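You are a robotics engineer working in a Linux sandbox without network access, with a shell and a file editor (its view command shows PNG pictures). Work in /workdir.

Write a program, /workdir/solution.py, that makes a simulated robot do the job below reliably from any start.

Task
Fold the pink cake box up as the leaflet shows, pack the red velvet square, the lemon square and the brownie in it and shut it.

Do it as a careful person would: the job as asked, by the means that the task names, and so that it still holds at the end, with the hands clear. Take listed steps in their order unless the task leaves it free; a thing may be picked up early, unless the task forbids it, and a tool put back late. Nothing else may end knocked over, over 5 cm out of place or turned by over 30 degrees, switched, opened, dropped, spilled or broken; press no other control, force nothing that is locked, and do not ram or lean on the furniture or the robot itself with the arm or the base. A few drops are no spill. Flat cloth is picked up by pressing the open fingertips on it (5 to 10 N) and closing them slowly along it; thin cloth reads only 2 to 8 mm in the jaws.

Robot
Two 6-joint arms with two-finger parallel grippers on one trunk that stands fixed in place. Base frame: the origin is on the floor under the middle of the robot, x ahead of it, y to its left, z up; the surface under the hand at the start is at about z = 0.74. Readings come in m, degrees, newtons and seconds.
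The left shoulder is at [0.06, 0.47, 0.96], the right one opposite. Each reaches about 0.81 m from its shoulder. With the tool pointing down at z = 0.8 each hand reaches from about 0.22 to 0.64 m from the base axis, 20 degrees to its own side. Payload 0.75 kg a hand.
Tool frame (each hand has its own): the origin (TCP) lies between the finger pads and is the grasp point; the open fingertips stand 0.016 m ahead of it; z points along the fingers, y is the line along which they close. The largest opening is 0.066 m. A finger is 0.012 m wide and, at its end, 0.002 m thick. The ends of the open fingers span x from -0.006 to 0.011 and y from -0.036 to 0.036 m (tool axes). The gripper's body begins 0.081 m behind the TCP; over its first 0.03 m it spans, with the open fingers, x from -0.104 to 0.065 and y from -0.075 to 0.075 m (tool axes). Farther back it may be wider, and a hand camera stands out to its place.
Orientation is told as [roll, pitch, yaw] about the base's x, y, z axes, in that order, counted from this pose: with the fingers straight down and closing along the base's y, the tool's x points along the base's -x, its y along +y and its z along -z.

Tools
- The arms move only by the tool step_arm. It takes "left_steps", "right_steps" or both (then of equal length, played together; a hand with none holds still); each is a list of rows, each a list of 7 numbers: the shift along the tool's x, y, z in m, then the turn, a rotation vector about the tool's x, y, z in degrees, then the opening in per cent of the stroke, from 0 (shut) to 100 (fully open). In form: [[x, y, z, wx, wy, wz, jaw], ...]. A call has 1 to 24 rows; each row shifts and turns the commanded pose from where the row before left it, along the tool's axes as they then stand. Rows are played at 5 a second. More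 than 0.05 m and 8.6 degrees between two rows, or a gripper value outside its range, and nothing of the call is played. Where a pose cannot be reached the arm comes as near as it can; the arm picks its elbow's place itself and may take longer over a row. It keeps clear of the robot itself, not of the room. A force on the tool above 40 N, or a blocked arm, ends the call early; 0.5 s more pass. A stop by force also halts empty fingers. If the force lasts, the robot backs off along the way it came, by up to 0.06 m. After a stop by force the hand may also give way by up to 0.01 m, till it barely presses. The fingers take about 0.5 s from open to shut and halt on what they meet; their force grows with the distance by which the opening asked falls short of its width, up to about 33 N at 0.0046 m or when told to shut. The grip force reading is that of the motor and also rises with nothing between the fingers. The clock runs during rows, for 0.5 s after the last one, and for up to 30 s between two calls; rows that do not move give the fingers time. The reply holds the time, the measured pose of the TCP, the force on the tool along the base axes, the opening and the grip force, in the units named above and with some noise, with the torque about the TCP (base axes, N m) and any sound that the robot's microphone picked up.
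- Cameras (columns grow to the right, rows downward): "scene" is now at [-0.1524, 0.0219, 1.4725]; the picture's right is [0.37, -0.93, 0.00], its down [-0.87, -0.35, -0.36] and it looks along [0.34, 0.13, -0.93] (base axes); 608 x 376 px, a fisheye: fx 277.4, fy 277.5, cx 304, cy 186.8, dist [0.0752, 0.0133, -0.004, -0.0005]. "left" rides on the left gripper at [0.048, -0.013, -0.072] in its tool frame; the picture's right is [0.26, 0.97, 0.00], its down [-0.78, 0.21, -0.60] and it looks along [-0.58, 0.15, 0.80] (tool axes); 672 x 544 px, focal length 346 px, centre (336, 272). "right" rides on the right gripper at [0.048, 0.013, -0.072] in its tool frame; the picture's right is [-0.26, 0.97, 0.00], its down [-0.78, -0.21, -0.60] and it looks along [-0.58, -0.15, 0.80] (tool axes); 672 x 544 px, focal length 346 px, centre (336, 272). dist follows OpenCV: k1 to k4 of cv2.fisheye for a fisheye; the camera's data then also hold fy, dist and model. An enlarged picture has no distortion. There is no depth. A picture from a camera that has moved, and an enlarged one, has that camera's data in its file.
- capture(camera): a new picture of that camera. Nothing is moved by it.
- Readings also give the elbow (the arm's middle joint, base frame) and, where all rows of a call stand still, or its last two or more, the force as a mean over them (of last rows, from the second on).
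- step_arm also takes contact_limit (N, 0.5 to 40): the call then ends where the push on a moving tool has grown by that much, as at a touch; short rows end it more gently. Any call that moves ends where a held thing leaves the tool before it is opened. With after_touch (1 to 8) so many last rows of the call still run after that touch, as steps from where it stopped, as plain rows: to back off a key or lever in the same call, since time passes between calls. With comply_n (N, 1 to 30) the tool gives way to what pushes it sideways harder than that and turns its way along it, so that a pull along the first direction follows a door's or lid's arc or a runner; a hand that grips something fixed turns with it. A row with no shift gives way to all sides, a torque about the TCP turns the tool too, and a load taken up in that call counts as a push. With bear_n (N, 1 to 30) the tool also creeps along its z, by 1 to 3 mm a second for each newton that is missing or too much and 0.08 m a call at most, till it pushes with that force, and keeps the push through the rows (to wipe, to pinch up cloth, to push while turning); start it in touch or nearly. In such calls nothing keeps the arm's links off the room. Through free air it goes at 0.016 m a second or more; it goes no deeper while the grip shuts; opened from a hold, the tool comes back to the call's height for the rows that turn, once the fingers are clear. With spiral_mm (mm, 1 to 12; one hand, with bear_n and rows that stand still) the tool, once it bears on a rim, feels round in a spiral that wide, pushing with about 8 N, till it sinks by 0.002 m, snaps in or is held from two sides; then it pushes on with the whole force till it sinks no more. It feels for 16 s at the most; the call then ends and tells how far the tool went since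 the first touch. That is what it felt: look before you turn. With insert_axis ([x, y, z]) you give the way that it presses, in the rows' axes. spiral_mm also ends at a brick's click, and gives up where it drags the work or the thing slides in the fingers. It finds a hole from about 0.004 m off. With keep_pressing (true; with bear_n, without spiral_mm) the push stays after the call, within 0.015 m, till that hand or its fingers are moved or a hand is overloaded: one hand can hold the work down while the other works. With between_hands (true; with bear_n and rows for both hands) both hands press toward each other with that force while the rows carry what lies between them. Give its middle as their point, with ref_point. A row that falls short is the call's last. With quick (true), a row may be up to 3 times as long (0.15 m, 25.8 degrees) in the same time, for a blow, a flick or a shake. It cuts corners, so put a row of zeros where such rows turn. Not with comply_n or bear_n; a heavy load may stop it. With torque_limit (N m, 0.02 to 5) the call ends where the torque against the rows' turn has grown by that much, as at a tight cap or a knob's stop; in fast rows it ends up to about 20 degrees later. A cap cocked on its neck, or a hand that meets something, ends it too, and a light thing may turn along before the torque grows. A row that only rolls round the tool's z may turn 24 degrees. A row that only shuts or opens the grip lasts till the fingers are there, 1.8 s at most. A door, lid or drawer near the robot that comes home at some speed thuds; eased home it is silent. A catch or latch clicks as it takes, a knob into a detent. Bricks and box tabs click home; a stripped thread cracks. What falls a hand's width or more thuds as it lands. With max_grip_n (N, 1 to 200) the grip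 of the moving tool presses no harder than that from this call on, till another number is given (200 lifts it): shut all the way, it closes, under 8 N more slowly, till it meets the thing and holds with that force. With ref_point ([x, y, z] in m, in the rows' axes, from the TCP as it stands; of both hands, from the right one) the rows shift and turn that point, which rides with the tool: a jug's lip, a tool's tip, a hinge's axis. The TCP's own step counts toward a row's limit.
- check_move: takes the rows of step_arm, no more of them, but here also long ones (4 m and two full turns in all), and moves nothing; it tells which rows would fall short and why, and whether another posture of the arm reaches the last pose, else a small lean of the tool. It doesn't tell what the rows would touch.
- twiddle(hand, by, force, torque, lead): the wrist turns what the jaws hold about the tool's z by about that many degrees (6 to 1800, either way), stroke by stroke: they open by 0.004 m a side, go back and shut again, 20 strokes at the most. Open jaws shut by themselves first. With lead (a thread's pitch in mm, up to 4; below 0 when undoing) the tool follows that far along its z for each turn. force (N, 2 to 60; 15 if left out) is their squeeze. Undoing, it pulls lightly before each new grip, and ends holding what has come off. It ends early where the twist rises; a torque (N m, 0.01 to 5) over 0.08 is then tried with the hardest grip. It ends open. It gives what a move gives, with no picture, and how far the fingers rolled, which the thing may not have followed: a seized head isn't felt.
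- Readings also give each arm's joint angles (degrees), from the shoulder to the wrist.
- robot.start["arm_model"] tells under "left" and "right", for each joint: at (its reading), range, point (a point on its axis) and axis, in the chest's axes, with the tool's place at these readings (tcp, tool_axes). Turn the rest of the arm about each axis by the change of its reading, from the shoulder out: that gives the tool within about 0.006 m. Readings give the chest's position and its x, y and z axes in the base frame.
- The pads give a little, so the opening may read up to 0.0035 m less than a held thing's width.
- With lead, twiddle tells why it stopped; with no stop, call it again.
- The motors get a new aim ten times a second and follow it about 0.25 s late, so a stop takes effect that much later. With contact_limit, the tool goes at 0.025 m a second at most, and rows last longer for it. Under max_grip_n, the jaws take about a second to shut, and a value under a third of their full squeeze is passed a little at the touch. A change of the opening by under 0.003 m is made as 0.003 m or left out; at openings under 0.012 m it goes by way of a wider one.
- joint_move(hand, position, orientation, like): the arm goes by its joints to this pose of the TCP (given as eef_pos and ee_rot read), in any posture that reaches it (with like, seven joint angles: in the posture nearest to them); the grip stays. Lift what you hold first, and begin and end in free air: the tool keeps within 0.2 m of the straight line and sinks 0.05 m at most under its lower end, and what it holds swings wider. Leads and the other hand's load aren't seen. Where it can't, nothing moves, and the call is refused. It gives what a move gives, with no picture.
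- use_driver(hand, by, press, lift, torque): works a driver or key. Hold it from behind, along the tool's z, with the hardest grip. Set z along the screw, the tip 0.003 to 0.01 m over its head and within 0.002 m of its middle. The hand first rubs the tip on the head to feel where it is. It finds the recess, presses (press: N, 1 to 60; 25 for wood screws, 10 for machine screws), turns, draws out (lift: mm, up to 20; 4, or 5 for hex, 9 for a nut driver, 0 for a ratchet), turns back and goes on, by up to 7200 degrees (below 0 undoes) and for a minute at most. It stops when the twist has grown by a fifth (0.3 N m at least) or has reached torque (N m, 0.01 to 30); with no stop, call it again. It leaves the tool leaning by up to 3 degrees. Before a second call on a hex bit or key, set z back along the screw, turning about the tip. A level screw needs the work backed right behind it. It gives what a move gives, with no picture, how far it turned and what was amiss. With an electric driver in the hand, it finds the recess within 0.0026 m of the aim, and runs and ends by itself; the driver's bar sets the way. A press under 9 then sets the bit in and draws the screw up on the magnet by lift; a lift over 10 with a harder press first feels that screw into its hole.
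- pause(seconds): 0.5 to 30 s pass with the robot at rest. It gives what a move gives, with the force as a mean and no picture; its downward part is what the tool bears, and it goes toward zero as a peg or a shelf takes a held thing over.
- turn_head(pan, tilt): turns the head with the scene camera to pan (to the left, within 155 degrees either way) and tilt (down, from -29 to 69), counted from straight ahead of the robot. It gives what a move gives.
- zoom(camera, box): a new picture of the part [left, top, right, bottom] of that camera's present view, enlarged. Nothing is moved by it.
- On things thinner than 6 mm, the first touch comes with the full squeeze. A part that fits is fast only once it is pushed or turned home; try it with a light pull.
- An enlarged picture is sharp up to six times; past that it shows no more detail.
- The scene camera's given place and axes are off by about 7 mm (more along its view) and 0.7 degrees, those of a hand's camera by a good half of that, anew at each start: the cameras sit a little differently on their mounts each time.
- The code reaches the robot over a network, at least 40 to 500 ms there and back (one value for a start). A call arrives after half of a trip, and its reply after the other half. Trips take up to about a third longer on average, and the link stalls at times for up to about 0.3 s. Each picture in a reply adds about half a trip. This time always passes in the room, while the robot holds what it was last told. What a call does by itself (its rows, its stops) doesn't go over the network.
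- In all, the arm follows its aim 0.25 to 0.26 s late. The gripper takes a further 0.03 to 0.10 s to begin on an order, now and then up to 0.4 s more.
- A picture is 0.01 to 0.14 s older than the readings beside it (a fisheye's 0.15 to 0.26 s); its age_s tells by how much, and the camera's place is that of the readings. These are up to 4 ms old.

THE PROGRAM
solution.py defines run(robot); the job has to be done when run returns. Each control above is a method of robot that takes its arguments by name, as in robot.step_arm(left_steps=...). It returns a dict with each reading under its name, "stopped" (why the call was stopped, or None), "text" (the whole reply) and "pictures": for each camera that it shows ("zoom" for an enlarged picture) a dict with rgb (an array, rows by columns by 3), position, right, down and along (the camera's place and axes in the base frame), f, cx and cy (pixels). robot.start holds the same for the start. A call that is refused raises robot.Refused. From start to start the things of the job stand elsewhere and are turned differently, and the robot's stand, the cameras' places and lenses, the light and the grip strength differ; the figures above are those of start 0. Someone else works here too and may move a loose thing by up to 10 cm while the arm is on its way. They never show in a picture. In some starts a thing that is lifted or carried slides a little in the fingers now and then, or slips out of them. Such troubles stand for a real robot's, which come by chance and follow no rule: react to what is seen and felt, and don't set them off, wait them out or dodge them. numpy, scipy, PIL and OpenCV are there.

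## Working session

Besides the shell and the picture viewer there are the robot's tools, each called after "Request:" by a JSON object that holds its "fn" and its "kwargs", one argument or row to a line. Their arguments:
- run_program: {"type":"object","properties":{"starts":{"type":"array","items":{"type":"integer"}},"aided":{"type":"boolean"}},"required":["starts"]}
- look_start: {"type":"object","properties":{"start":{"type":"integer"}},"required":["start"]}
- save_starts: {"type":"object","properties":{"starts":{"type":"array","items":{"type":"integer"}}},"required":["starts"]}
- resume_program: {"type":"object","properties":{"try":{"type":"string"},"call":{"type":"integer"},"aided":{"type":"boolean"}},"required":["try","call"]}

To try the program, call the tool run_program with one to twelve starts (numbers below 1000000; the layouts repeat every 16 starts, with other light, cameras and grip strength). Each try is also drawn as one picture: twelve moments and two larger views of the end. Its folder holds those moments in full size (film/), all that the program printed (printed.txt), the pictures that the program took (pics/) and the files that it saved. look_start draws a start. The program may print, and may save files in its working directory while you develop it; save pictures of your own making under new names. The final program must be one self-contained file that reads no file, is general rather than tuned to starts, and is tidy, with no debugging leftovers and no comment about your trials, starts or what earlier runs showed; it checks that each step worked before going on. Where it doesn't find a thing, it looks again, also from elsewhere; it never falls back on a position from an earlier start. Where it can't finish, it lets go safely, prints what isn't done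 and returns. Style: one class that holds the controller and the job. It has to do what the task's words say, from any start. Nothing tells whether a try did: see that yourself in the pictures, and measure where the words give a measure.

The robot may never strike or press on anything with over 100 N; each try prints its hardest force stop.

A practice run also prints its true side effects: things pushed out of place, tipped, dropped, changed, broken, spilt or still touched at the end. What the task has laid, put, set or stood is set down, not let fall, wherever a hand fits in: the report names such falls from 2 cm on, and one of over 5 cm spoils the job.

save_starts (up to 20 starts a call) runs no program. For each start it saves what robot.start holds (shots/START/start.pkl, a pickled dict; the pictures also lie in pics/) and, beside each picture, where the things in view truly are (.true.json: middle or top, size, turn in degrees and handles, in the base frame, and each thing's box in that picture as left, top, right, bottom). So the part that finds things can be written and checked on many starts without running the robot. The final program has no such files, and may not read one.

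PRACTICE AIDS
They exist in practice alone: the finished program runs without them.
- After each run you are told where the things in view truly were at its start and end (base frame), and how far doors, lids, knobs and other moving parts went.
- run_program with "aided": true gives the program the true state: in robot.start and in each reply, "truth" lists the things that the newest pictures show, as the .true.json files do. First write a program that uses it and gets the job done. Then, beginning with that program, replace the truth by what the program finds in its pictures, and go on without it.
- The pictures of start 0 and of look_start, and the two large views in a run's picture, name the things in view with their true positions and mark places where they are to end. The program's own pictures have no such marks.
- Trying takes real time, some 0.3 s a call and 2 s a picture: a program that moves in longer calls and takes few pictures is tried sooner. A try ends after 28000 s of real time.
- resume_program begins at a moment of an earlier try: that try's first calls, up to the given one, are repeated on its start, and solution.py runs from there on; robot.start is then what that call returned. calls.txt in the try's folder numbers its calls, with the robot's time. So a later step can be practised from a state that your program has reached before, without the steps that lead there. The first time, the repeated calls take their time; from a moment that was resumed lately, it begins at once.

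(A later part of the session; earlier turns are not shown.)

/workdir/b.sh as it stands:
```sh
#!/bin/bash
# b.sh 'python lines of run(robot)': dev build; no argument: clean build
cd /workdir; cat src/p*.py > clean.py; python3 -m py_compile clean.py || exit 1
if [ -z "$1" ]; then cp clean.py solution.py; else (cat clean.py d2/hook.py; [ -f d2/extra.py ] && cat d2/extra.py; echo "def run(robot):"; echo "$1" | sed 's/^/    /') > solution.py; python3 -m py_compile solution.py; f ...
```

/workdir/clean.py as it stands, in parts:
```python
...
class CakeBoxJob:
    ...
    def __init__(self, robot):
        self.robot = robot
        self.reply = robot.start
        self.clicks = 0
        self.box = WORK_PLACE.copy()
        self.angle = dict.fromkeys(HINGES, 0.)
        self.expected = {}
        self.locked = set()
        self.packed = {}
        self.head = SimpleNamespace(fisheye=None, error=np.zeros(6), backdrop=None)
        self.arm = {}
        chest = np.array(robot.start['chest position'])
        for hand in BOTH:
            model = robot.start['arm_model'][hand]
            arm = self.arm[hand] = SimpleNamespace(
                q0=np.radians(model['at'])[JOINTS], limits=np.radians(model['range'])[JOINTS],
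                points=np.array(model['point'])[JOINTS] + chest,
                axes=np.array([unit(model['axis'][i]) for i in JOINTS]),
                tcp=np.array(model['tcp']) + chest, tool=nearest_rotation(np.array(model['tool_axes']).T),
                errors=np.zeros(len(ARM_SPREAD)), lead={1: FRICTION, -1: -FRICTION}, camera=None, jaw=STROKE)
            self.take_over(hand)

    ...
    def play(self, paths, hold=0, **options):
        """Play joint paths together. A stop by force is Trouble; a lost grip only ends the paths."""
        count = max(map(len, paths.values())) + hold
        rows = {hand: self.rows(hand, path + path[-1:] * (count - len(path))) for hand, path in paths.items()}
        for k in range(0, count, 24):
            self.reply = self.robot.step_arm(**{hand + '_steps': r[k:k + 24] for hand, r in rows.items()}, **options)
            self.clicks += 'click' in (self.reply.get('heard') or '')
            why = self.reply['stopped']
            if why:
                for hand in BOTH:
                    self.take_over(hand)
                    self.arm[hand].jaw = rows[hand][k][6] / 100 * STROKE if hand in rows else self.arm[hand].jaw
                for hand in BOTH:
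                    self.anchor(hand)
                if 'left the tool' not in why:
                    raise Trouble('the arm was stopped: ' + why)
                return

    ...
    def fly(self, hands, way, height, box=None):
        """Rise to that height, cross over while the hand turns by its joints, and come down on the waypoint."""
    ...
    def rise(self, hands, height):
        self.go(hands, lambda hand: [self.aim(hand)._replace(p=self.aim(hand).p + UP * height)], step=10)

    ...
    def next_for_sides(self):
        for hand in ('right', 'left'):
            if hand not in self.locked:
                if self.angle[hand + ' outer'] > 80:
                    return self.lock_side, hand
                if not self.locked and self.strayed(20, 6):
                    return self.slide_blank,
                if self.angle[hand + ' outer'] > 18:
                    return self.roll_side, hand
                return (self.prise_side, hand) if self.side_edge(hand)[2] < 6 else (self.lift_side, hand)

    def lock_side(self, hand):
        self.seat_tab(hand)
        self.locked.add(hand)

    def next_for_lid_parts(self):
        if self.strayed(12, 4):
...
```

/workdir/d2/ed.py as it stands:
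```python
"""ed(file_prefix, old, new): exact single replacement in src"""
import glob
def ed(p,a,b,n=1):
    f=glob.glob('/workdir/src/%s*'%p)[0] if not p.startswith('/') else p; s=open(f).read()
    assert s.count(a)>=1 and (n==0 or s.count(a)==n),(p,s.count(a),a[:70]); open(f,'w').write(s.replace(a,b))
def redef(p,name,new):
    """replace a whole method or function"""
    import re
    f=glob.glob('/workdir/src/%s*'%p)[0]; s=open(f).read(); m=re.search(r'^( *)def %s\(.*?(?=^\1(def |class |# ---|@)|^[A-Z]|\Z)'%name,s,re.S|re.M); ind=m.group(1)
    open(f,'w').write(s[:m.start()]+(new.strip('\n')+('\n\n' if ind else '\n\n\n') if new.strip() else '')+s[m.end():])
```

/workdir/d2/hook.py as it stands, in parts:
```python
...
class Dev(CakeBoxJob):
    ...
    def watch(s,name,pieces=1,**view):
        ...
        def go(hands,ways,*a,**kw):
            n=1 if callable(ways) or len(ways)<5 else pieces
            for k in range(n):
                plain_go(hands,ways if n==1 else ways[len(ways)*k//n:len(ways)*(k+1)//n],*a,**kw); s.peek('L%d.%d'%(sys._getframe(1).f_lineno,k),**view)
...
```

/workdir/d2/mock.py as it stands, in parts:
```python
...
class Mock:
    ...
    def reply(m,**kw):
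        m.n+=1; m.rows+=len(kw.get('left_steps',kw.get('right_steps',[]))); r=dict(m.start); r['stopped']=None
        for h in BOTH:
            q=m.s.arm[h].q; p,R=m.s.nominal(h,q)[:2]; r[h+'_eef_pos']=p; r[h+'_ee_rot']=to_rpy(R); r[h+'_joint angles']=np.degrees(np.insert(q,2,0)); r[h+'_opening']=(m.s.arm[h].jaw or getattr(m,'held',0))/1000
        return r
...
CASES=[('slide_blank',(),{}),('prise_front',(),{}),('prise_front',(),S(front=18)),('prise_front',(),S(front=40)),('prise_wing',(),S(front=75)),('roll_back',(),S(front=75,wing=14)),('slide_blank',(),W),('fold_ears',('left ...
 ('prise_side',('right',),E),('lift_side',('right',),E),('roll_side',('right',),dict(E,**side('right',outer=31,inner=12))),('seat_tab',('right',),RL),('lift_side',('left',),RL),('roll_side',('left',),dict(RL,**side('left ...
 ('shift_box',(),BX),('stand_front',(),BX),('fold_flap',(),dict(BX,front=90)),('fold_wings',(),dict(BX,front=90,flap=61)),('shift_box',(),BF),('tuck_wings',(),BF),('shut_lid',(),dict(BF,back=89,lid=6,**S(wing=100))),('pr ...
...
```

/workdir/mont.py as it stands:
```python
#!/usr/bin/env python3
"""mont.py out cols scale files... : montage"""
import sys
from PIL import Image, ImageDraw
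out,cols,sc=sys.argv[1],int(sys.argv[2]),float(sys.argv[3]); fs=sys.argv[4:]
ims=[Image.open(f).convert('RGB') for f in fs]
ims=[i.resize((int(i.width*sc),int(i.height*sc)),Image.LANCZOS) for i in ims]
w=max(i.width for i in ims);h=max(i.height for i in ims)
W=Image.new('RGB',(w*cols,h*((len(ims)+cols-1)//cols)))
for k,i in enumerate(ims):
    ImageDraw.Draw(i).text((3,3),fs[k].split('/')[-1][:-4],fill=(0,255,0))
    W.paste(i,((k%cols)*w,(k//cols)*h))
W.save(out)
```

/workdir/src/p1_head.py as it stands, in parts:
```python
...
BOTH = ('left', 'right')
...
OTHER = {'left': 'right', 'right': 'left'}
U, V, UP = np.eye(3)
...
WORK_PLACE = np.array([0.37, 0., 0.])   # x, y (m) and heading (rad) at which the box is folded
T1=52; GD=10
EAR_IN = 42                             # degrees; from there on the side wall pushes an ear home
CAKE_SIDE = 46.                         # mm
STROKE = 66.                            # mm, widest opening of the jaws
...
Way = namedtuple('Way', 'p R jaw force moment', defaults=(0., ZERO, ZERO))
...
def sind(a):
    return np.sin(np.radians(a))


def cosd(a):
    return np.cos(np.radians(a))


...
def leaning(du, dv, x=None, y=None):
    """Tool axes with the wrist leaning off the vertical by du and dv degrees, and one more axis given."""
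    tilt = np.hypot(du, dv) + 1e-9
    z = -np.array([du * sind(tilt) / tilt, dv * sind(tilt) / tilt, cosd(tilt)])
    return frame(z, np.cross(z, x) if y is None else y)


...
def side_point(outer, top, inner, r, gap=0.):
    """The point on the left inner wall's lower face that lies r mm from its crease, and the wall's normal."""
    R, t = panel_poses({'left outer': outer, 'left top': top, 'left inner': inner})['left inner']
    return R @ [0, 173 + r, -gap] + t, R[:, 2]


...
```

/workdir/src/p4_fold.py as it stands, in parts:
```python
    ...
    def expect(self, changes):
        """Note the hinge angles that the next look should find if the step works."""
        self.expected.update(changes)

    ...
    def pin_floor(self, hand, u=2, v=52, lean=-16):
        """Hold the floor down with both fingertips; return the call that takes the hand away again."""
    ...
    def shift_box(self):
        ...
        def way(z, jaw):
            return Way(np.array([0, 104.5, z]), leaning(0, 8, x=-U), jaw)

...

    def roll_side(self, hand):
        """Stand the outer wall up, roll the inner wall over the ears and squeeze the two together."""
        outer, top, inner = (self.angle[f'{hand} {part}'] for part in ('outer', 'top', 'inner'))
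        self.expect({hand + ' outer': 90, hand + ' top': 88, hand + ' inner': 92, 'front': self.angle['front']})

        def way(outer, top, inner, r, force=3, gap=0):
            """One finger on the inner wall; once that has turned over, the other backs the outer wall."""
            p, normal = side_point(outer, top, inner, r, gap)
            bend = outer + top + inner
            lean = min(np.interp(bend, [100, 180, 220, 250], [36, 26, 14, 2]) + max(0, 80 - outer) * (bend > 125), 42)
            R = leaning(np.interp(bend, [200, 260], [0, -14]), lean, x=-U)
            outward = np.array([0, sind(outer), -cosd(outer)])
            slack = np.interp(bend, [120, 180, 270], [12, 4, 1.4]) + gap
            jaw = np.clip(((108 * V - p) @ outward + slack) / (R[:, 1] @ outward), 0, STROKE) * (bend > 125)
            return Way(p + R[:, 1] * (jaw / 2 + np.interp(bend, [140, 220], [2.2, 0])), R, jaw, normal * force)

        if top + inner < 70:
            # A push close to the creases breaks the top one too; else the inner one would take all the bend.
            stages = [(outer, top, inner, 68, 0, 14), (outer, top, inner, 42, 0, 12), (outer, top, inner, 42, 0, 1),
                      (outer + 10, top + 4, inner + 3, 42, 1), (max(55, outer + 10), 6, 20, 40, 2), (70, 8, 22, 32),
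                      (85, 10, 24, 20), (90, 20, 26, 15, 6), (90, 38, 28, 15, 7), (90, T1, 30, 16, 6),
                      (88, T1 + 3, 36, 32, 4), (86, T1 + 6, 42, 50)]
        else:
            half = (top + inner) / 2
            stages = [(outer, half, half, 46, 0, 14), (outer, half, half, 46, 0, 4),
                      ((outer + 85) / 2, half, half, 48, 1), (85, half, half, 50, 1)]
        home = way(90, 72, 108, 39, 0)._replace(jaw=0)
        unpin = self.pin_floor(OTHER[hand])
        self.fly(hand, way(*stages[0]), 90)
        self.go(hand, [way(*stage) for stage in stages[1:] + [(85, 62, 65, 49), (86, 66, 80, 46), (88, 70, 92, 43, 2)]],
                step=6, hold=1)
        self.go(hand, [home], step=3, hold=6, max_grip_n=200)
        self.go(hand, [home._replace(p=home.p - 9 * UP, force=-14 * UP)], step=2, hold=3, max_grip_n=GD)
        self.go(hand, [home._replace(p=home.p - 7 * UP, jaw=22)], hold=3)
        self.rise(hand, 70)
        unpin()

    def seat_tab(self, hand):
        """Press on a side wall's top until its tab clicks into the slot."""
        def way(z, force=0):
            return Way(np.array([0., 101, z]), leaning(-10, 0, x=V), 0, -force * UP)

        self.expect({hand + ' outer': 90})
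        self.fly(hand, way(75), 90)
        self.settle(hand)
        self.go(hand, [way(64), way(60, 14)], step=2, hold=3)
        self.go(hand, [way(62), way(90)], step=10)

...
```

```bash
cd /workdir; cat zs.sh; ls dev d2
```

```text
#!/bin/bash
# zs.sh run first count [cols scale]: montage of zoom pictures of a run
cd /workdir; f=($(ls runs/$1_*/pics/*_zoom.png)); python3 mont.py /tmp/m.png ${4:-3} ${5:-0.7} ${f[@]:$2:$3}; echo ${#f[@]}
d2:
ed.py
hook.py
lagfit.py
lg.py
mock.py
rt.py
sv.py
vis0.py

dev:
core.py
dbg.py
e1.py
e10.py
e11.py
e12.py
e13.py
e13a.py
e14.py
e15.py
e16.py
e17.py
e18.py
e19.py
e2.py
e20.py
e21.py
e22.py
e23.py
e24.py
e25.py
e26.py
e27.py
e28.py
e3.py
e4.py
e5.py
e6.py
e7.py
e8.py
e9.py
kin.py
lab.py
lib0.py
mock.py
model.py
pnp.py
pnp2.py
steps.py
top.py
```

```bash
cd /workdir
cat > /tmp/e.py <<'E'
exec(open('d2/ed.py').read())
ed('p1',"T1=52; GD=10\n","")
redef('p4','roll_side','''    def roll_side(self, hand):
        """Stand the outer wall up, roll the inner wall over the ears and squeeze the two together."""
        outer, top, inner = (self.angle[f'{hand} {part}'] for part in ('outer', 'top', 'inner'))
        self.expect({hand + ' outer': 90, hand + ' top': 88, hand + ' inner': 92, 'front': self.angle['front']})

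        def way(outer, top, inner, r, force=3, gap=0, lean=None):
            """One finger on the inner wall; once that has turned over, the other backs the outer wall."""
            p, normal = side_point(outer, top, inner, r, gap)
            bend = outer + top + inner
            if lean is None:
                lean = min(np.interp(bend, [100, 180, 220], [36, 26, 10]) + max(0, 80 - outer) * (bend > 125), 42)
            R = leaning(np.interp(bend, [190, 245], [0, -24]), lean, x=-U)
            outward = np.array([0, sind(outer), -cosd(outer)])
            slack = np.interp(bend, [120, 180, 270], [12, 4, 1.4]) + gap
            rim = (108 * V + 58 * np.cross(U, outward) + slack * outward - p) @ R
            jaw = max(((108 * V - p) @ outward + slack) / (R[:, 1] @ outward), (rim[1] + .1 * rim[2]) * (lean < 0))
            jaw = np.clip(jaw, 0, STROKE) * (bend > 125)
            return Way(p + R[:, 1] * (jaw / 2 + np.interp(bend, [140, 220], [2.2, 0])), R, jaw, normal * force)

        def squeeze(top, inner, lean):
            return way(90, top, inner, 47, 0, 0, lean)._replace(jaw=0)

        if top + inner < 70:
            # A push close to the creases breaks the top one first; else the inner one could take all the bend.
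            stages = [(outer, top, inner, 68, 0, 14), (outer, top, inner, 42, 0, 12), (outer, top, inner, 42, 0, 1),
                      (outer + 10, top + 4, inner + 3, 42, 1), (max(55, outer + 10), 6, 20, 40, 2), (70, 8, 22, 32),
                      (85, 10, 24, 20), (90, 20, 26, 15, 6), (90, 38, 28, 15, 7), (90, 52, 30, 16, 6),
                      (88, 62, 33, 32, 4), (88, 78, 35, 45)]
        else:
            half = (top + inner) / 2
            stages = [(outer, half, half, 46, 0, 14), (outer, half, half, 46, 0, 4),
                      ((outer + 85) / 2, half, half, 47, 1), (85, half + 10, half, 47, 1)]
        unpin = self.pin_floor(OTHER[hand])
        self.fly(hand, way(*stages[0]), 90)
        self.go(hand, [way(*stage) for stage in stages[1:] + [(88, 92, 42, 47)]], step=6, hold=1)
        unpin()
        # With the wrist leaning inward, the closing jaws also lift the tab over the floor.
        self.go(hand, [way(88, 100, 46, 47, 1, 0, 0), way(90, 102, 54, 47, 0, 0, -13)], step=4, ang=3)
        self.go(hand, [squeeze(84, 82, -13)], step=3, hold=5, max_grip_n=200)
        self.go(hand, [squeeze(72, 108, -2)], step=3, ang=2, hold=2)
        home = squeeze(90, 90, -2)
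        self.go(hand, [home._replace(p=home.p - 2 * UP, force=-14 * UP)], step=2, hold=4, max_grip_n=10)
        self.go(hand, [home._replace(jaw=22)], hold=3)
        self.rise(hand, 70)
''')
E
python3 /tmp/e.py; sed -i 's/n=1 if callable(ways) or len(ways)<5 else pieces/n=1 if callable(ways) or len(ways)<5 else min(pieces,len(ways))/' d2/hook.py
./b.sh; python3 d2/mock.py 0 0 0 roll_side; ./b.sh "s=begin(robot,'072_start2/301'); s.limit=2; s.watch('roll_side',3,at=(0,110,50),half=36); play(s,'lock_sides','lock_sides')"
```

```text
   roll_side:1038 hands 11, R flap 2
   roll_side:1039 hands 8
   roll_side:1041 R flap 0
   roll_side:1038 hands 11, L flap 2
   roll_side:1039 hands 8
   roll_side:1041 L flap 0
rows 366
```

```bash
cd /workdir; cat d2/mock.py; sed -n 1036,1043p clean.py
```

```text
"""dry run of the fold primitives with perfect tracking: python3 d2/mock.py [dx dy dheading] [names]"""
import cv2,sys,os,pickle,numpy as np,itertools,traceback
from scipy.spatial import cKDTree
os.chdir('/tmp'); exec(compile(''.join(open('/workdir/src/'+f).read() for f in sorted(os.listdir('/workdir/src')) if f.startswith('p')),'/workdir/clean.py','exec'))
def boxpts(x,y,z,d=10):
    A=[np.linspace(a,b,int((b-a)/d)+2) for a,b in(x,y,z)]; P=np.array(list(itertools.product(*A))); return P[((P==P.min(0))|(P==P.max(0))).any(1)]
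BODY=np.vstack([boxpts((-38,22),(-75,75),(-123,-97)),boxpts((22,66),(-24,24),(-115,-92)),boxpts((-122,-70),(-22,22),(-162,-113)),boxpts((-70,20),(-25,25),(-162,-123)),boxpts((-32,32),(-32,32),(-250,-162),15)])
def cloud(s,h,q,jaw):
    F=[(x,g*(jaw/2+y),-d) for d in range(0,97,8) for g in(1,-1) for x in(-4.9-.35*min(d,70),0,4.9+.25*min(d,70)) for y in(.09*min(d,60),2.2+.42*min(d,55))]
    p,R,P,A=s.actual(h,q); return p+np.vstack([BODY,F])@R.T/1000
class Mock:
    class Refused(Exception): pass
    def __init__(m): m.start=pickle.load(open('/workdir/shots/7/start.pkl','rb')); m.n=0; m.rows=0
    def reply(m,**kw):
        m.n+=1; m.rows+=len(kw.get('left_steps',kw.get('right_steps',[]))); r=dict(m.start); r['stopped']=None
        for h in BOTH:
            q=m.s.arm[h].q; p,R=m.s.nominal(h,q)[:2]; r[h+'_eef_pos']=p; r[h+'_ee_rot']=to_rpy(R); r[h+'_joint angles']=np.degrees(np.insert(q,2,0)); r[h+'_opening']=(m.s.arm[h].jaw or getattr(m,'held',0))/1000
        return r
    def __getattr__(m,k): return m.reply
seen={}; LOW=[]
class M(CakeBoxJob):
    def play(s,paths,hold=0,**kw):
        fr=[f for f in traceback.extract_stack() if f.filename.endswith('clean.py')]; where=fr[0].name+':%d'%fr[0].lineno+(' '+fr[-1].name if fr[-1].name!='go' else ''); o,Rb=s.box_frame(); last={h:s.arm[h].q for h in BOTH}
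        for k in range(max(map(len,paths.values()))):
            st={h:paths[h][min(k,len(paths[h])-1)][:2] if h in paths else (s.arm[h].q,s.arm[h].jaw) for h in BOTH}; C={h:cloud(s,h,*st[h]) for h in BOTH}; n=len(BODY)
            D={'hands':(cKDTree(C['left']).query(C['right'],distance_upper_bound=.03)[0].min(),.015)}
            for h in paths:
                X=C[h]; q=st[h][0]; D['table']=min(D.get('table',(1,)),(X[:n,2].min()-.74,.012)); D[h+' platform']=(np.maximum(X[:,0]-.185,X[:,2]-.843).min(),.006)
                D[h+' j4']=(abs(np.degrees(q[4]))/1e3,.012); L=s.arm[h].limits; g=np.degrees(np.minimum(q-L[:,0],L[:,1]-q)); D[h+' limit%d'%g.argmin()]=(g.min()/1e3,.006)
                D[h+' jump']=(-np.degrees(np.abs(q-last[h]).max())/1e3,-.02); last[h]=q; LOW.append(X[X[:,2]<.778][:,:2])
                for nm,(Q,t) in panel_poses(s.angle).items():
                    if Q[2,2]<.97:
                        Y=((X[:None if 'fly' in where else n]-o)@Rb*1000-t)@Q; near=Y[(np.abs(Y[:,2]-1.4)<6)&(panel_at(Y)==list(PANELS).index(nm))]
                        if len(near): D[h+' '+nm]=(np.abs(near[:,2]-1.4).min()/1e3,.006)
            for k2,(d,lim) in D.items():
                if d<lim: seen[where,k2]=min(seen.get((where,k2),1),d)
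        super().play(paths,hold,**kw)
def S(**k): return {(g+' ' if n not in('front','back','lid','flap') else '')+n.replace('_',' '):v for n,v in k.items() for g in BOTH}
def side(h,**k): return {h+' '+n.replace('_',' '):v for n,v in k.items()}
W=S(front=66,back=76); E=dict(W,**S(front_ear=75,back_ear=50)); UPS=dict(outer=90,top=88,inner=92,front_ear=90,back_ear=90); RL=dict(E,**side('right',**UPS)); BX=dict(S(front=65,back=70,**UPS)); BF=dict(BX,front=90,flap=61,**S(wing=54))
CASES=[('slide_blank',(),{}),('prise_front',(),{}),('prise_front',(),S(front=18)),('prise_front',(),S(front=40)),('prise_wing',(),S(front=75)),('roll_back',(),S(front=75,wing=14)),('slide_blank',(),W),('fold_ears',('left',),W),('fold_ears',('right',),W),
 ('prise_side',('right',),E),('lift_side',('right',),E),('roll_side',('right',),dict(E,**side('right',outer=31,inner=12))),('seat_tab',('right',),RL),('lift_side',('left',),RL),('roll_side',('left',),dict(RL,**side('left',outer=31,inner=12))),
 ('shift_box',(),BX),('stand_front',(),BX),('fold_flap',(),dict(BX,front=90)),('fold_wings',(),dict(BX,front=90,flap=61)),('shift_box',(),BF),('tuck_wings',(),BF),('shut_lid',(),dict(BF,back=89,lid=6,**S(wing=100))),('press_lid',(),dict(BF,back=90,lid=85,flap=90,**S(wing=95)))]
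def fresh():
    m=Mock(); s=m.s=M(m); s.reply=m.reply(); s.rest(); seen.clear(); return s
def report(name):
    out={}
    for (w,k),d in seen.items(): out.setdefault(w,[]).append('%s %.0f'%(k.replace('left','L').replace('right','R'),d*1e3))
    for w,v in out.items(): print('  ',w,', '.join(v))
    seen.clear()
if __name__=='__main__':
    nums=[float(a) for a in sys.argv[1:] if not a[0].isalpha()] or [0,0,0]; names=[a for a in sys.argv[1:] if a[0].isalpha()]; tot=0
    for name,args,ang in CASES:
        if names and name not in names: continue
        s=fresh(); s.box=WORK_PLACE+np.array(nums)*[.001,.001,np.pi/180]; s.robot.held=46*(name in('prise_wing','prise_side')); s.angle.update(ang); s.locked={h for h in BOTH if s.angle[h+' outer']>80}
        try: getattr(s,name)(*args); s.angle.update(s.expected); s.rest()
        except Trouble as e: print('TROUBLE',name,e,[f.lineno for f in traceback.extract_tb(e.__traceback__)][1:3])
        report(name); tot+=s.robot.rows
    print('rows',tot); pickle.dump(np.vstack(LOW),open('/tmp/low.pk','wb'))
        unpin = self.pin_floor(OTHER[hand])
        self.fly(hand, way(*stages[0]), 90)
        self.go(hand, [way(*stage) for stage in stages[1:] + [(88, 92, 42, 47)]], step=6, hold=1)
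        unpin()
        # With the wrist leaning inward, the closing jaws also lift the tab over the floor.
        self.go(hand, [way(88, 100, 46, 47, 1, 0, 0), way(90, 102, 54, 47, 0, 0, -13)], step=4, ang=3)
        self.go(hand, [squeeze(84, 82, -13)], step=3, hold=5, max_grip_n=200)
        self.go(hand, [squeeze(72, 108, -2)], step=3, ang=2, hold=2)
```

```bash
cd /workdir; cat > /tmp/e.py <<'E'
exec(open('d2/ed.py').read())
ed('p4',"np.interp(bend, [190, 245], [0, -24])","np.interp(bend, [165, 235], [0, -27])")
ed('p4',"""        self.go(hand, [way(*stage) for stage in stages[1:] + [(88, 92, 42, 47)]], step=6, hold=1)
        unpin()
""","""        self.go(hand, [way(*stage) for stage in stages[1:] + [(88, 78, 38, 46)]], step=6, hold=1)
        unpin()
""")
ed('p4',"""                      (88, 62, 33, 32, 4), (88, 78, 35, 45)]""","""                      (88, 62, 33, 32, 4)]""")
ed('p4',"""((outer + 85) / 2, half, half, 47, 1), (85, half + 10, half, 47, 1)]""","""((outer + 85) / 2, half, half, 47, 1)]""")
ed('p4',"""[way(88, 100, 46, 47, 1, 0, 0), way(90, 102, 54, 47, 0, 0, -13)], step=4, ang=3)""","""[way(88, 92, 42, 47), way(88, 100, 46, 47, 1, 0, 0), way(90, 102, 54, 47, 0, 0, -13)],
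                step=4, ang=3)""")
E
python3 /tmp/e.py;./b.sh; python3 d2/mock.py 0 0 0 roll_side;python3 d2/mock.py 0 -25 0 roll_side; ./b.sh "s=begin(robot,'072_start2/301'); s.limit=2; s.watch('roll_side',3,at=(0,110,50),half=36); play(s,'lock_sides','lock_sides')"
```

```text
rows 370
rows 369
```

Request:
{"fn": "resume_program", "kwargs": {
  "try": "072_start2",
  "call": 301,
  "aided": true
}}

```text
start 2: the program ran to its end; ended at 678 s after 36 calls; force stops 0; side effects: none; picture: runs/076_start2/film.png
truly, at the start (base frame, m): pink cake box middle [0.331, 0.067, 0.741], turned -70.0 degrees; red velvet square middle [0.415, 0.312, 0.755], turned -31.0 degrees; pink cake box inside top [0.335, 0.068, 0.743], turned -70.0 degrees; lemon square middle [0.556, 0.323, 0.754], turned -55.0 degrees; brownie middle [0.433, -0.281, 0.752], turned 74.0 degrees; pink cake box right front ear middle [0.306, -0.074, 0.741], turned to -0.0 degrees (shut 90.0, open 0.0); pink cake box front wall middle [0.263, 0.042, 0.741], turned to -0.0 degrees (shut 90.0, open 0.0); pink cake box right outer wall middle [0.377, -0.063, 0.741], turned to -0.0 degrees (shut 90.0, open 0.0); pink cake box right wall top middle [0.388, -0.093, 0.741], turned to -0.0 degrees (shut 90.0, open 0.0); pink cake box left lid wing middle [0.427, 0.226, 0.741], turned to 0.0 degrees (shut 90.0, open 0.0); pink cake box left back ear middle [0.356, 0.207, 0.741], turned to 0.0 degrees (shut 90.0, open 0.0); pink cake box right inner wall middle [0.399, -0.123, 0.741], turned to -0.0 degrees (shut 90.0, open 0.0); pink cake box left inner wall middle [0.263, 0.256, 0.741], turned to -0.0 degrees (shut 90.0, open 0.0); pink cake box left wall top middle [0.274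, 0.227, 0.741], turned to -0.0 degrees (shut 90.0, open 0.0); pink cake box right back ear middle [0.44, -0.026, 0.741], turned to 0.0 degrees (shut 90.0, open 0.0); pink cake box left outer wall middle [0.285, 0.196, 0.741], turned to -0.0 degrees (shut 90.0, open 0.0)
truly, at the end (base frame, m): pink cake box middle [0.364, -0.028, 0.741], turned -88.0 degrees; red velvet square middle [0.415, 0.312, 0.755], turned -31.0 degrees; pink cake box inside top [0.368, -0.028, 0.743], turned -88.0 degrees; lemon square middle [0.556, 0.323, 0.754], turned -55.0 degrees; brownie middle [0.433, -0.281, 0.752], turned 74.0 degrees; butter cube middle [0.315, -0.433, 0.757], turned -85.0 degrees; butter plate middle [0.315, -0.46, 0.744], turned -90.0 degrees; butter cube middle [0.315, -0.487, 0.757], turned -94.0 degrees; creaming paddle middle [0.445, -0.46, 0.786], turned 0.0 degrees; push pop lid middle [0.43, 0.473, 0.754], turned -90.0 degrees; push pop lid middle [0.52, 0.473, 0.754], turned -90.0 degrees; pink cake box right wall top middle [0.368, -0.134, 0.799], turned to 94.2 degrees (shut 90.0, open 0.0); pink cake box right lid wing middle [0.445, -0.142, 0.836], turned to 4.7 degrees (shut 90.0, open 0.0); swirl-topped sponge middle [0.437, 0.572, 0.766], turned -90.0 degrees; pink cake box right front ear middle [0.325, -0.135, 0.775], turned to 88.8 degrees (shut 90.0, open 0.0); pink cake box right outer wall middle [0.368, -0.137, 0.771], turned to 89.1 degrees (shut 90.0, open 0.0)
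truly, parts that move: pink cake box right front ear turns from 90 (shut) to 0 (open) degrees: -0 at the start, -0 to 88.8 on the way, 88.8 at the end; pink cake box front wall turns from 90 (shut) to 0 (open) degrees: -0 at the start, -0 to 57.1 on the way, 57.1 at the end; pink cake box right outer wall turns from 90 (shut) to 0 (open) degrees: -0 at the start, -0 to 89.1 on the way, 89.1 at the end; pink cake box right wall top turns from 90 (shut) to 0 (open) degrees: -0 at the start, -0 to 94.3 on the way, 94.2 at the end; pink cake box left lid wing turns from 90 (shut) to 0 (open) degrees: 0 at the start, 0 to 0.1 on the way, 0.1 at the end; pink cake box left back ear turns from 90 (shut) to 0 (open) degrees: 0 at the start, 0 to 90.5 on the way, 88.9 at the end; pink cake box right inner wall turns from 90 (shut) to 0 (open) degrees: -0 at the start, -0 to 85 on the way, 85 at the end; pink cake box left inner wall turns from 90 (shut) to 0 (open) degrees: -0 at the start, -0 to 111.5 on the way, 88.1 at the end
   L804.0  | Ri85 F57 Rbe89 B70 Rw5 Lfe71 fl0 | d-2,-1,0 t0 r-2,-1,0 F-6,-9,5 o26
   L806.0  | | d-2,-1,0 t0 r-1,1,-1 F3,2,24 o26
   L1038.0  | Lt2 Lo45 | d-2,-1,0 t0 l-1,-1,-1 F-1,0,-7 o0 r-1,1,-1 F1,0,25 o26
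   L1038.1  | Lt12 Li32 Lo91 Lbe90 Lfe90 | d-2,-1,0 t0 l-4,-4,1 F-6,8,7 o26 r-1,1,-1 F2,0,24 o26
   L1038.2  | Lt94 Lo86 Lbe88 Lfe87 | d-2,-1,0 t0 l1,7,-4 F-7,10,4 o54 r-1,1,-1 F2,-1,24 o26
   L807.0  | | d-2,-1,0 t0 l1,6,-4 F-5,7,3 o54 r1,-3,-1 F8,8,-4 o26
   L1041.0  | Li52 Lo89 Lfe89 | d-4,1,0 t0 l1,0,2 F-5,14,4 o36 r0,-1,0 F5,7,-5 o26
   L1043.0  | Li110 Lo91 Lbe90 Lfe90 | d-3,-4,0 t0 l4,-1,4 F4,-11,-2 o13 r0,-1,0 F5,6,-4 o26
   L1044.0  | | d-3,-3,0 t0 l2,-4,6 F6,-15,0 o8 r0,-1,0 F4,5,-4 o26
   L1046.0  <click> | Li96 | d-1,1,3 t0 l-4,0,-3 F2,-1,17 o9 r0,-1,0 F4,4,-4 o26
   L1047.0  | | d-1,3,2 t0 l-2,7,-6 F0,0,-7 o22 r0,-1,0 F3,3,-4 o26
   L559.0  | Lt84 | d-1,3,2 t0 l2,4,-4 F2,0,-7 o22 r0,-1,0 F4,4,-3 o26
#330 roll_side l | Lbe77? Lo90? Lt94? Li91? | -1,-21,3 
#337 lock_side l | Lfe79? | -2,-21,3 
end #337 sim 678s real 66s cpu 2s
```

```bash
cd /workdir
cat > /tmp/e.py <<'E'
exec(open('d2/ed.py').read())
ed('p6',"""                if self.angle[hand + ' outer'] > 80:
                    return self.lock_side, hand
""","""                if self.angle[hand + ' outer'] > 80:
                    return self.seat_tab, hand
""")
ed('p6',"""    def lock_side(self, hand):
        self.seat_tab(hand)
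        self.locked.add(hand)

""","")
ed('p6',"""        for hand in ('right', 'left'):
            if hand not in self.locked:
""","""        for hand in ('right', 'left'):
            if self.angle[hand + ' outer'] > 80 and (self.clicked[hand] or self.pressed[hand] > 1):
                self.locked.add(hand)
            else:
                self.locked.discard(hand)
""")
ed('p2',"""        self.clicks = 0
""","""        self.clicked = dict.fromkeys(BOTH, False)
        self.pressed = dict.fromkeys(BOTH, 0)
""")
ed('p2',"""            self.clicks += 'click' in (self.reply.get('heard') or '')
""","""            if 'click' in (self.reply.get('heard') or ''):
                self.clicked.update(dict.fromkeys(paths, True))
""")
ed('p4',"""        self.expect({hand + ' outer': 90})
        self.fly(hand, way(75), 90)
""","""        self.expect({hand + ' outer': 90})
        self.pressed[hand] += 1
        self.fly(hand, way(75), 90)
""")
ed('p4',"""        unpin = self.pin_floor(OTHER[hand])
        self.fly(hand, way(*stages[0]), 90)
""","""        self.clicked[hand], self.pressed[hand] = False, 0
        unpin = self.pin_floor(OTHER[hand])
        self.fly(hand, way(*stages[0]), 90)
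""")
E
python3 /tmp/e.py;./b.sh; python3 d2/mock.py 0 -20 3 shift_box stand_front;  python3 d2/mock.py 0 0 0 fold_flap fold_wings tuck_wings shut_lid press_lid; ./b.sh "s=begin(robot,'076_start2/337'); s.limit=12; play(s,'fold_lid_parts')"
```

```text
   shift_box:904 carry_box L flap 0
   shift_box:904 carry_box L flap 2
rows 203
   tuck_wings:1128 table 11
   tuck_wings:1130 table 9
   tuck_wings:1132 table 9
   tuck_wings:1134 table 9
   shut_lid:1169 L flap 4, R flap 4
   shut_lid:1170 L flap 4, R flap 4
rows 517
```

```bash
cd /workdir; cat > /tmp/e.py <<'E'
exec(open('d2/ed.py').read())
ed('p4',"Way(np.array([0, 104.5, z]), leaning(0, 8, x=-U), jaw)","Way(np.array([0, 104.5, z]), leaning(-12, 4, x=-U), jaw)")
E
python3 /tmp/e.py;./b.sh; python3 d2/mock.py 0 -20 3 shift_box; python3 d2/mock.py -25 20 -8 shift_box; ./b.sh "s=begin(robot,'076_start2/337'); s.limit=12; play(s,'fold_lid_parts')"
```

```text
rows 132
rows 144
```

Request:
{"fn": "resume_program", "kwargs": {
  "try": "076_start2",
  "call": 337,
  "aided": true
}}

```text
start 2: the program ran to its end; ended at 894 s after 99 calls; force stops 0; side effects: none; picture: runs/077_start2/film.png
truly, at the start (base frame, m): pink cake box middle [0.331, 0.067, 0.741], turned -70.0 degrees; red velvet square middle [0.415, 0.312, 0.755], turned -31.0 degrees; pink cake box inside top [0.335, 0.068, 0.743], turned -70.0 degrees; lemon square middle [0.556, 0.323, 0.754], turned -55.0 degrees; brownie middle [0.433, -0.281, 0.752], turned 74.0 degrees; pink cake box right front ear middle [0.306, -0.074, 0.741], turned to -0.0 degrees (shut 90.0, open 0.0); pink cake box front wall middle [0.263, 0.042, 0.741], turned to -0.0 degrees (shut 90.0, open 0.0); pink cake box right outer wall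 middle [0.377, -0.063, 0.741], turned to -0.0 degrees (shut 90.0, open 0.0); pink cake box right wall top middle [0.388, -0.093, 0.741], turned to -0.0 degrees (shut 90.0, open 0.0); pink cake box left lid wing middle [0.427, 0.226, 0.741], turned to 0.0 degrees (shut 90.0, open 0.0); pink cake box left back ear middle [0.356, 0.207, 0.741], turned to 0.0 degrees (shut 90.0, open 0.0); pink cake box right inner wall middle [0.399, -0.123, 0.741], turned to -0.0 degrees (shut 90.0, open 0.0); pink cake box left inner wall middle [0.263, 0.256, 0.741], turned to -0.0 degrees (shut 90.0, open 0.0); pink cake box left wall top middle [0.274, 0.227, 0.741], turned to -0.0 degrees (shut 90.0, open 0.0); pink cake box right back ear middle [0.44, -0.026, 0.741], turned to 0.0 degrees (shut 90.0, open 0.0); pink cake box left outer wall middle [0.285, 0.196, 0.741], turned to -0.0 degrees (shut 90.0, open 0.0)
truly, at the end (base frame, m): pink cake box middle [0.366, 0.008, 0.741], turned -94.0 degrees; red velvet square middle [0.421, 0.313, 0.755], turned -32.0 degrees; lemon square middle [0.556, 0.323, 0.754], turned -55.0 degrees; brownie middle [0.432, -0.281, 0.752], turned 74.0 degrees; butter cube middle [0.315, -0.433, 0.757], turned -85.0 degrees; butter plate middle [0.315, -0.46, 0.744], turned -90.0 degrees; butter cube middle [0.315, -0.487, 0.757], turned -94.0 degrees; creaming paddle middle [0.445, -0.46, 0.786], turned 0.0 degrees; push pop lid middle [0.43, 0.473, 0.754], turned -90.0 degrees; push pop lid middle [0.52, 0.473, 0.754], turned -90.0 degrees; swirl-topped sponge middle [0.437, 0.572, 0.766], turned -90.0 degrees; pink cake box left wall top middle [0.373, 0.113, 0.8], turned to 87.0 degrees (shut 90.0, open 0.0); pink cake box left lid wing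 middle [0.369, 0.101, 0.809], turned to 99.9 degrees (shut 90.0, open 0.0); pink cake box left outer wall middle [0.373, 0.116, 0.771], turned to 89.5 degrees (shut 90.0, open 0.0); pink cake box left front ear middle [0.348, 0.114, 0.769], turned to 89.3 degrees (shut 90.0, open 0.0); pink cake box left inner wall middle [0.373, 0.109, 0.772], turned to 92.3 degrees (shut 90.0, open 0.0)
truly, parts that move: pink cake box right front ear turns from 90 (shut) to 0 (open) degrees: -0 at the start, -0 to 89.3 on the way, 89.3 at the end; pink cake box front wall turns from 90 (shut) to 0 (open) degrees: -0 at the start, -0 to 91.3 on the way, 90.9 at the end; pink cake box right outer wall turns from 90 (shut) to 0 (open) degrees: -0 at the start, -0 to 89.6 on the way, 89.5 at the end; pink cake box right wall top turns from 90 (shut) to 0 (open) degrees: -0 at the start, -0 to 94.4 on the way, 86.4 at the end; pink cake box left lid wing turns from 90 (shut) to 0 (open) degrees: 0 at the start, 0 to 172 on the way, 99.9 at the end; pink cake box left back ear turns from 90 (shut) to 0 (open) degrees: 0 at the start, 0 to 90.5 on the way, 89.3 at the end; pink cake box right inner wall turns from 90 (shut) to 0 (open) degrees: -0 at the start, -0 to 93.4 on the way, 92.9 at the end; pink cake box left inner wall turns from 90 (shut) to 0 (open) degrees: -0 at the start, -0 to 111.5 on the way, 92.3 at the end
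#350 shift_box | Rfe78? | -1,1,-0 
#361 stand_front | F91? Lt96(88) Rbe90? Rt89 | -10,3,-0 
#373 fold_flap | fl66? Lbe85? | -14,4,-1 
#386 shift_box | lid-6? | 1,-1,-0 ERR[ 1.8  0.5 -0.8] 
#400 fold_wings | B75? fl55? Lw51 Li96? Rw50 | -11,1,-1 
#411 tuck_wings | B102? lid-13? fl61? Lfe78(89) Lw104(100) Rbe96? Rw100? | -8,20,-2 
#420 shut_lid | B96? lid29? fl95? | -18,23,-2 m21
#429 shut_lid | lid87? | -19,25,-4 m5
#436 press_lid | lid56? | 1,15,-3 
end #436 sim 893s real 245s cpu 8s
```

View /workdir/runs/077_start2/film.png

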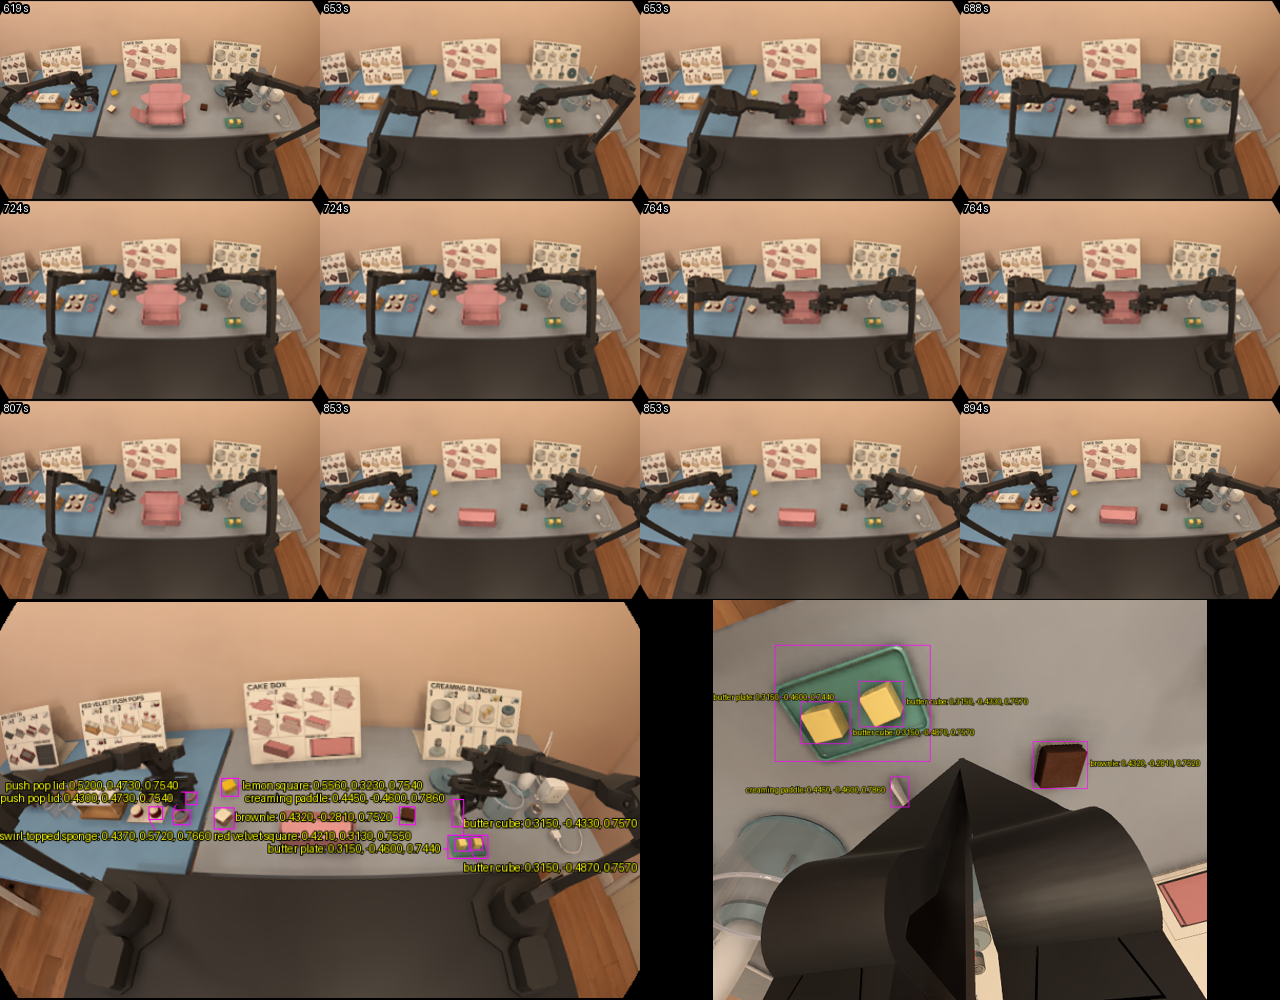

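```bash
cd /workdir; ./zs.sh 077 0 9 3 0.6
```

```text
10
```

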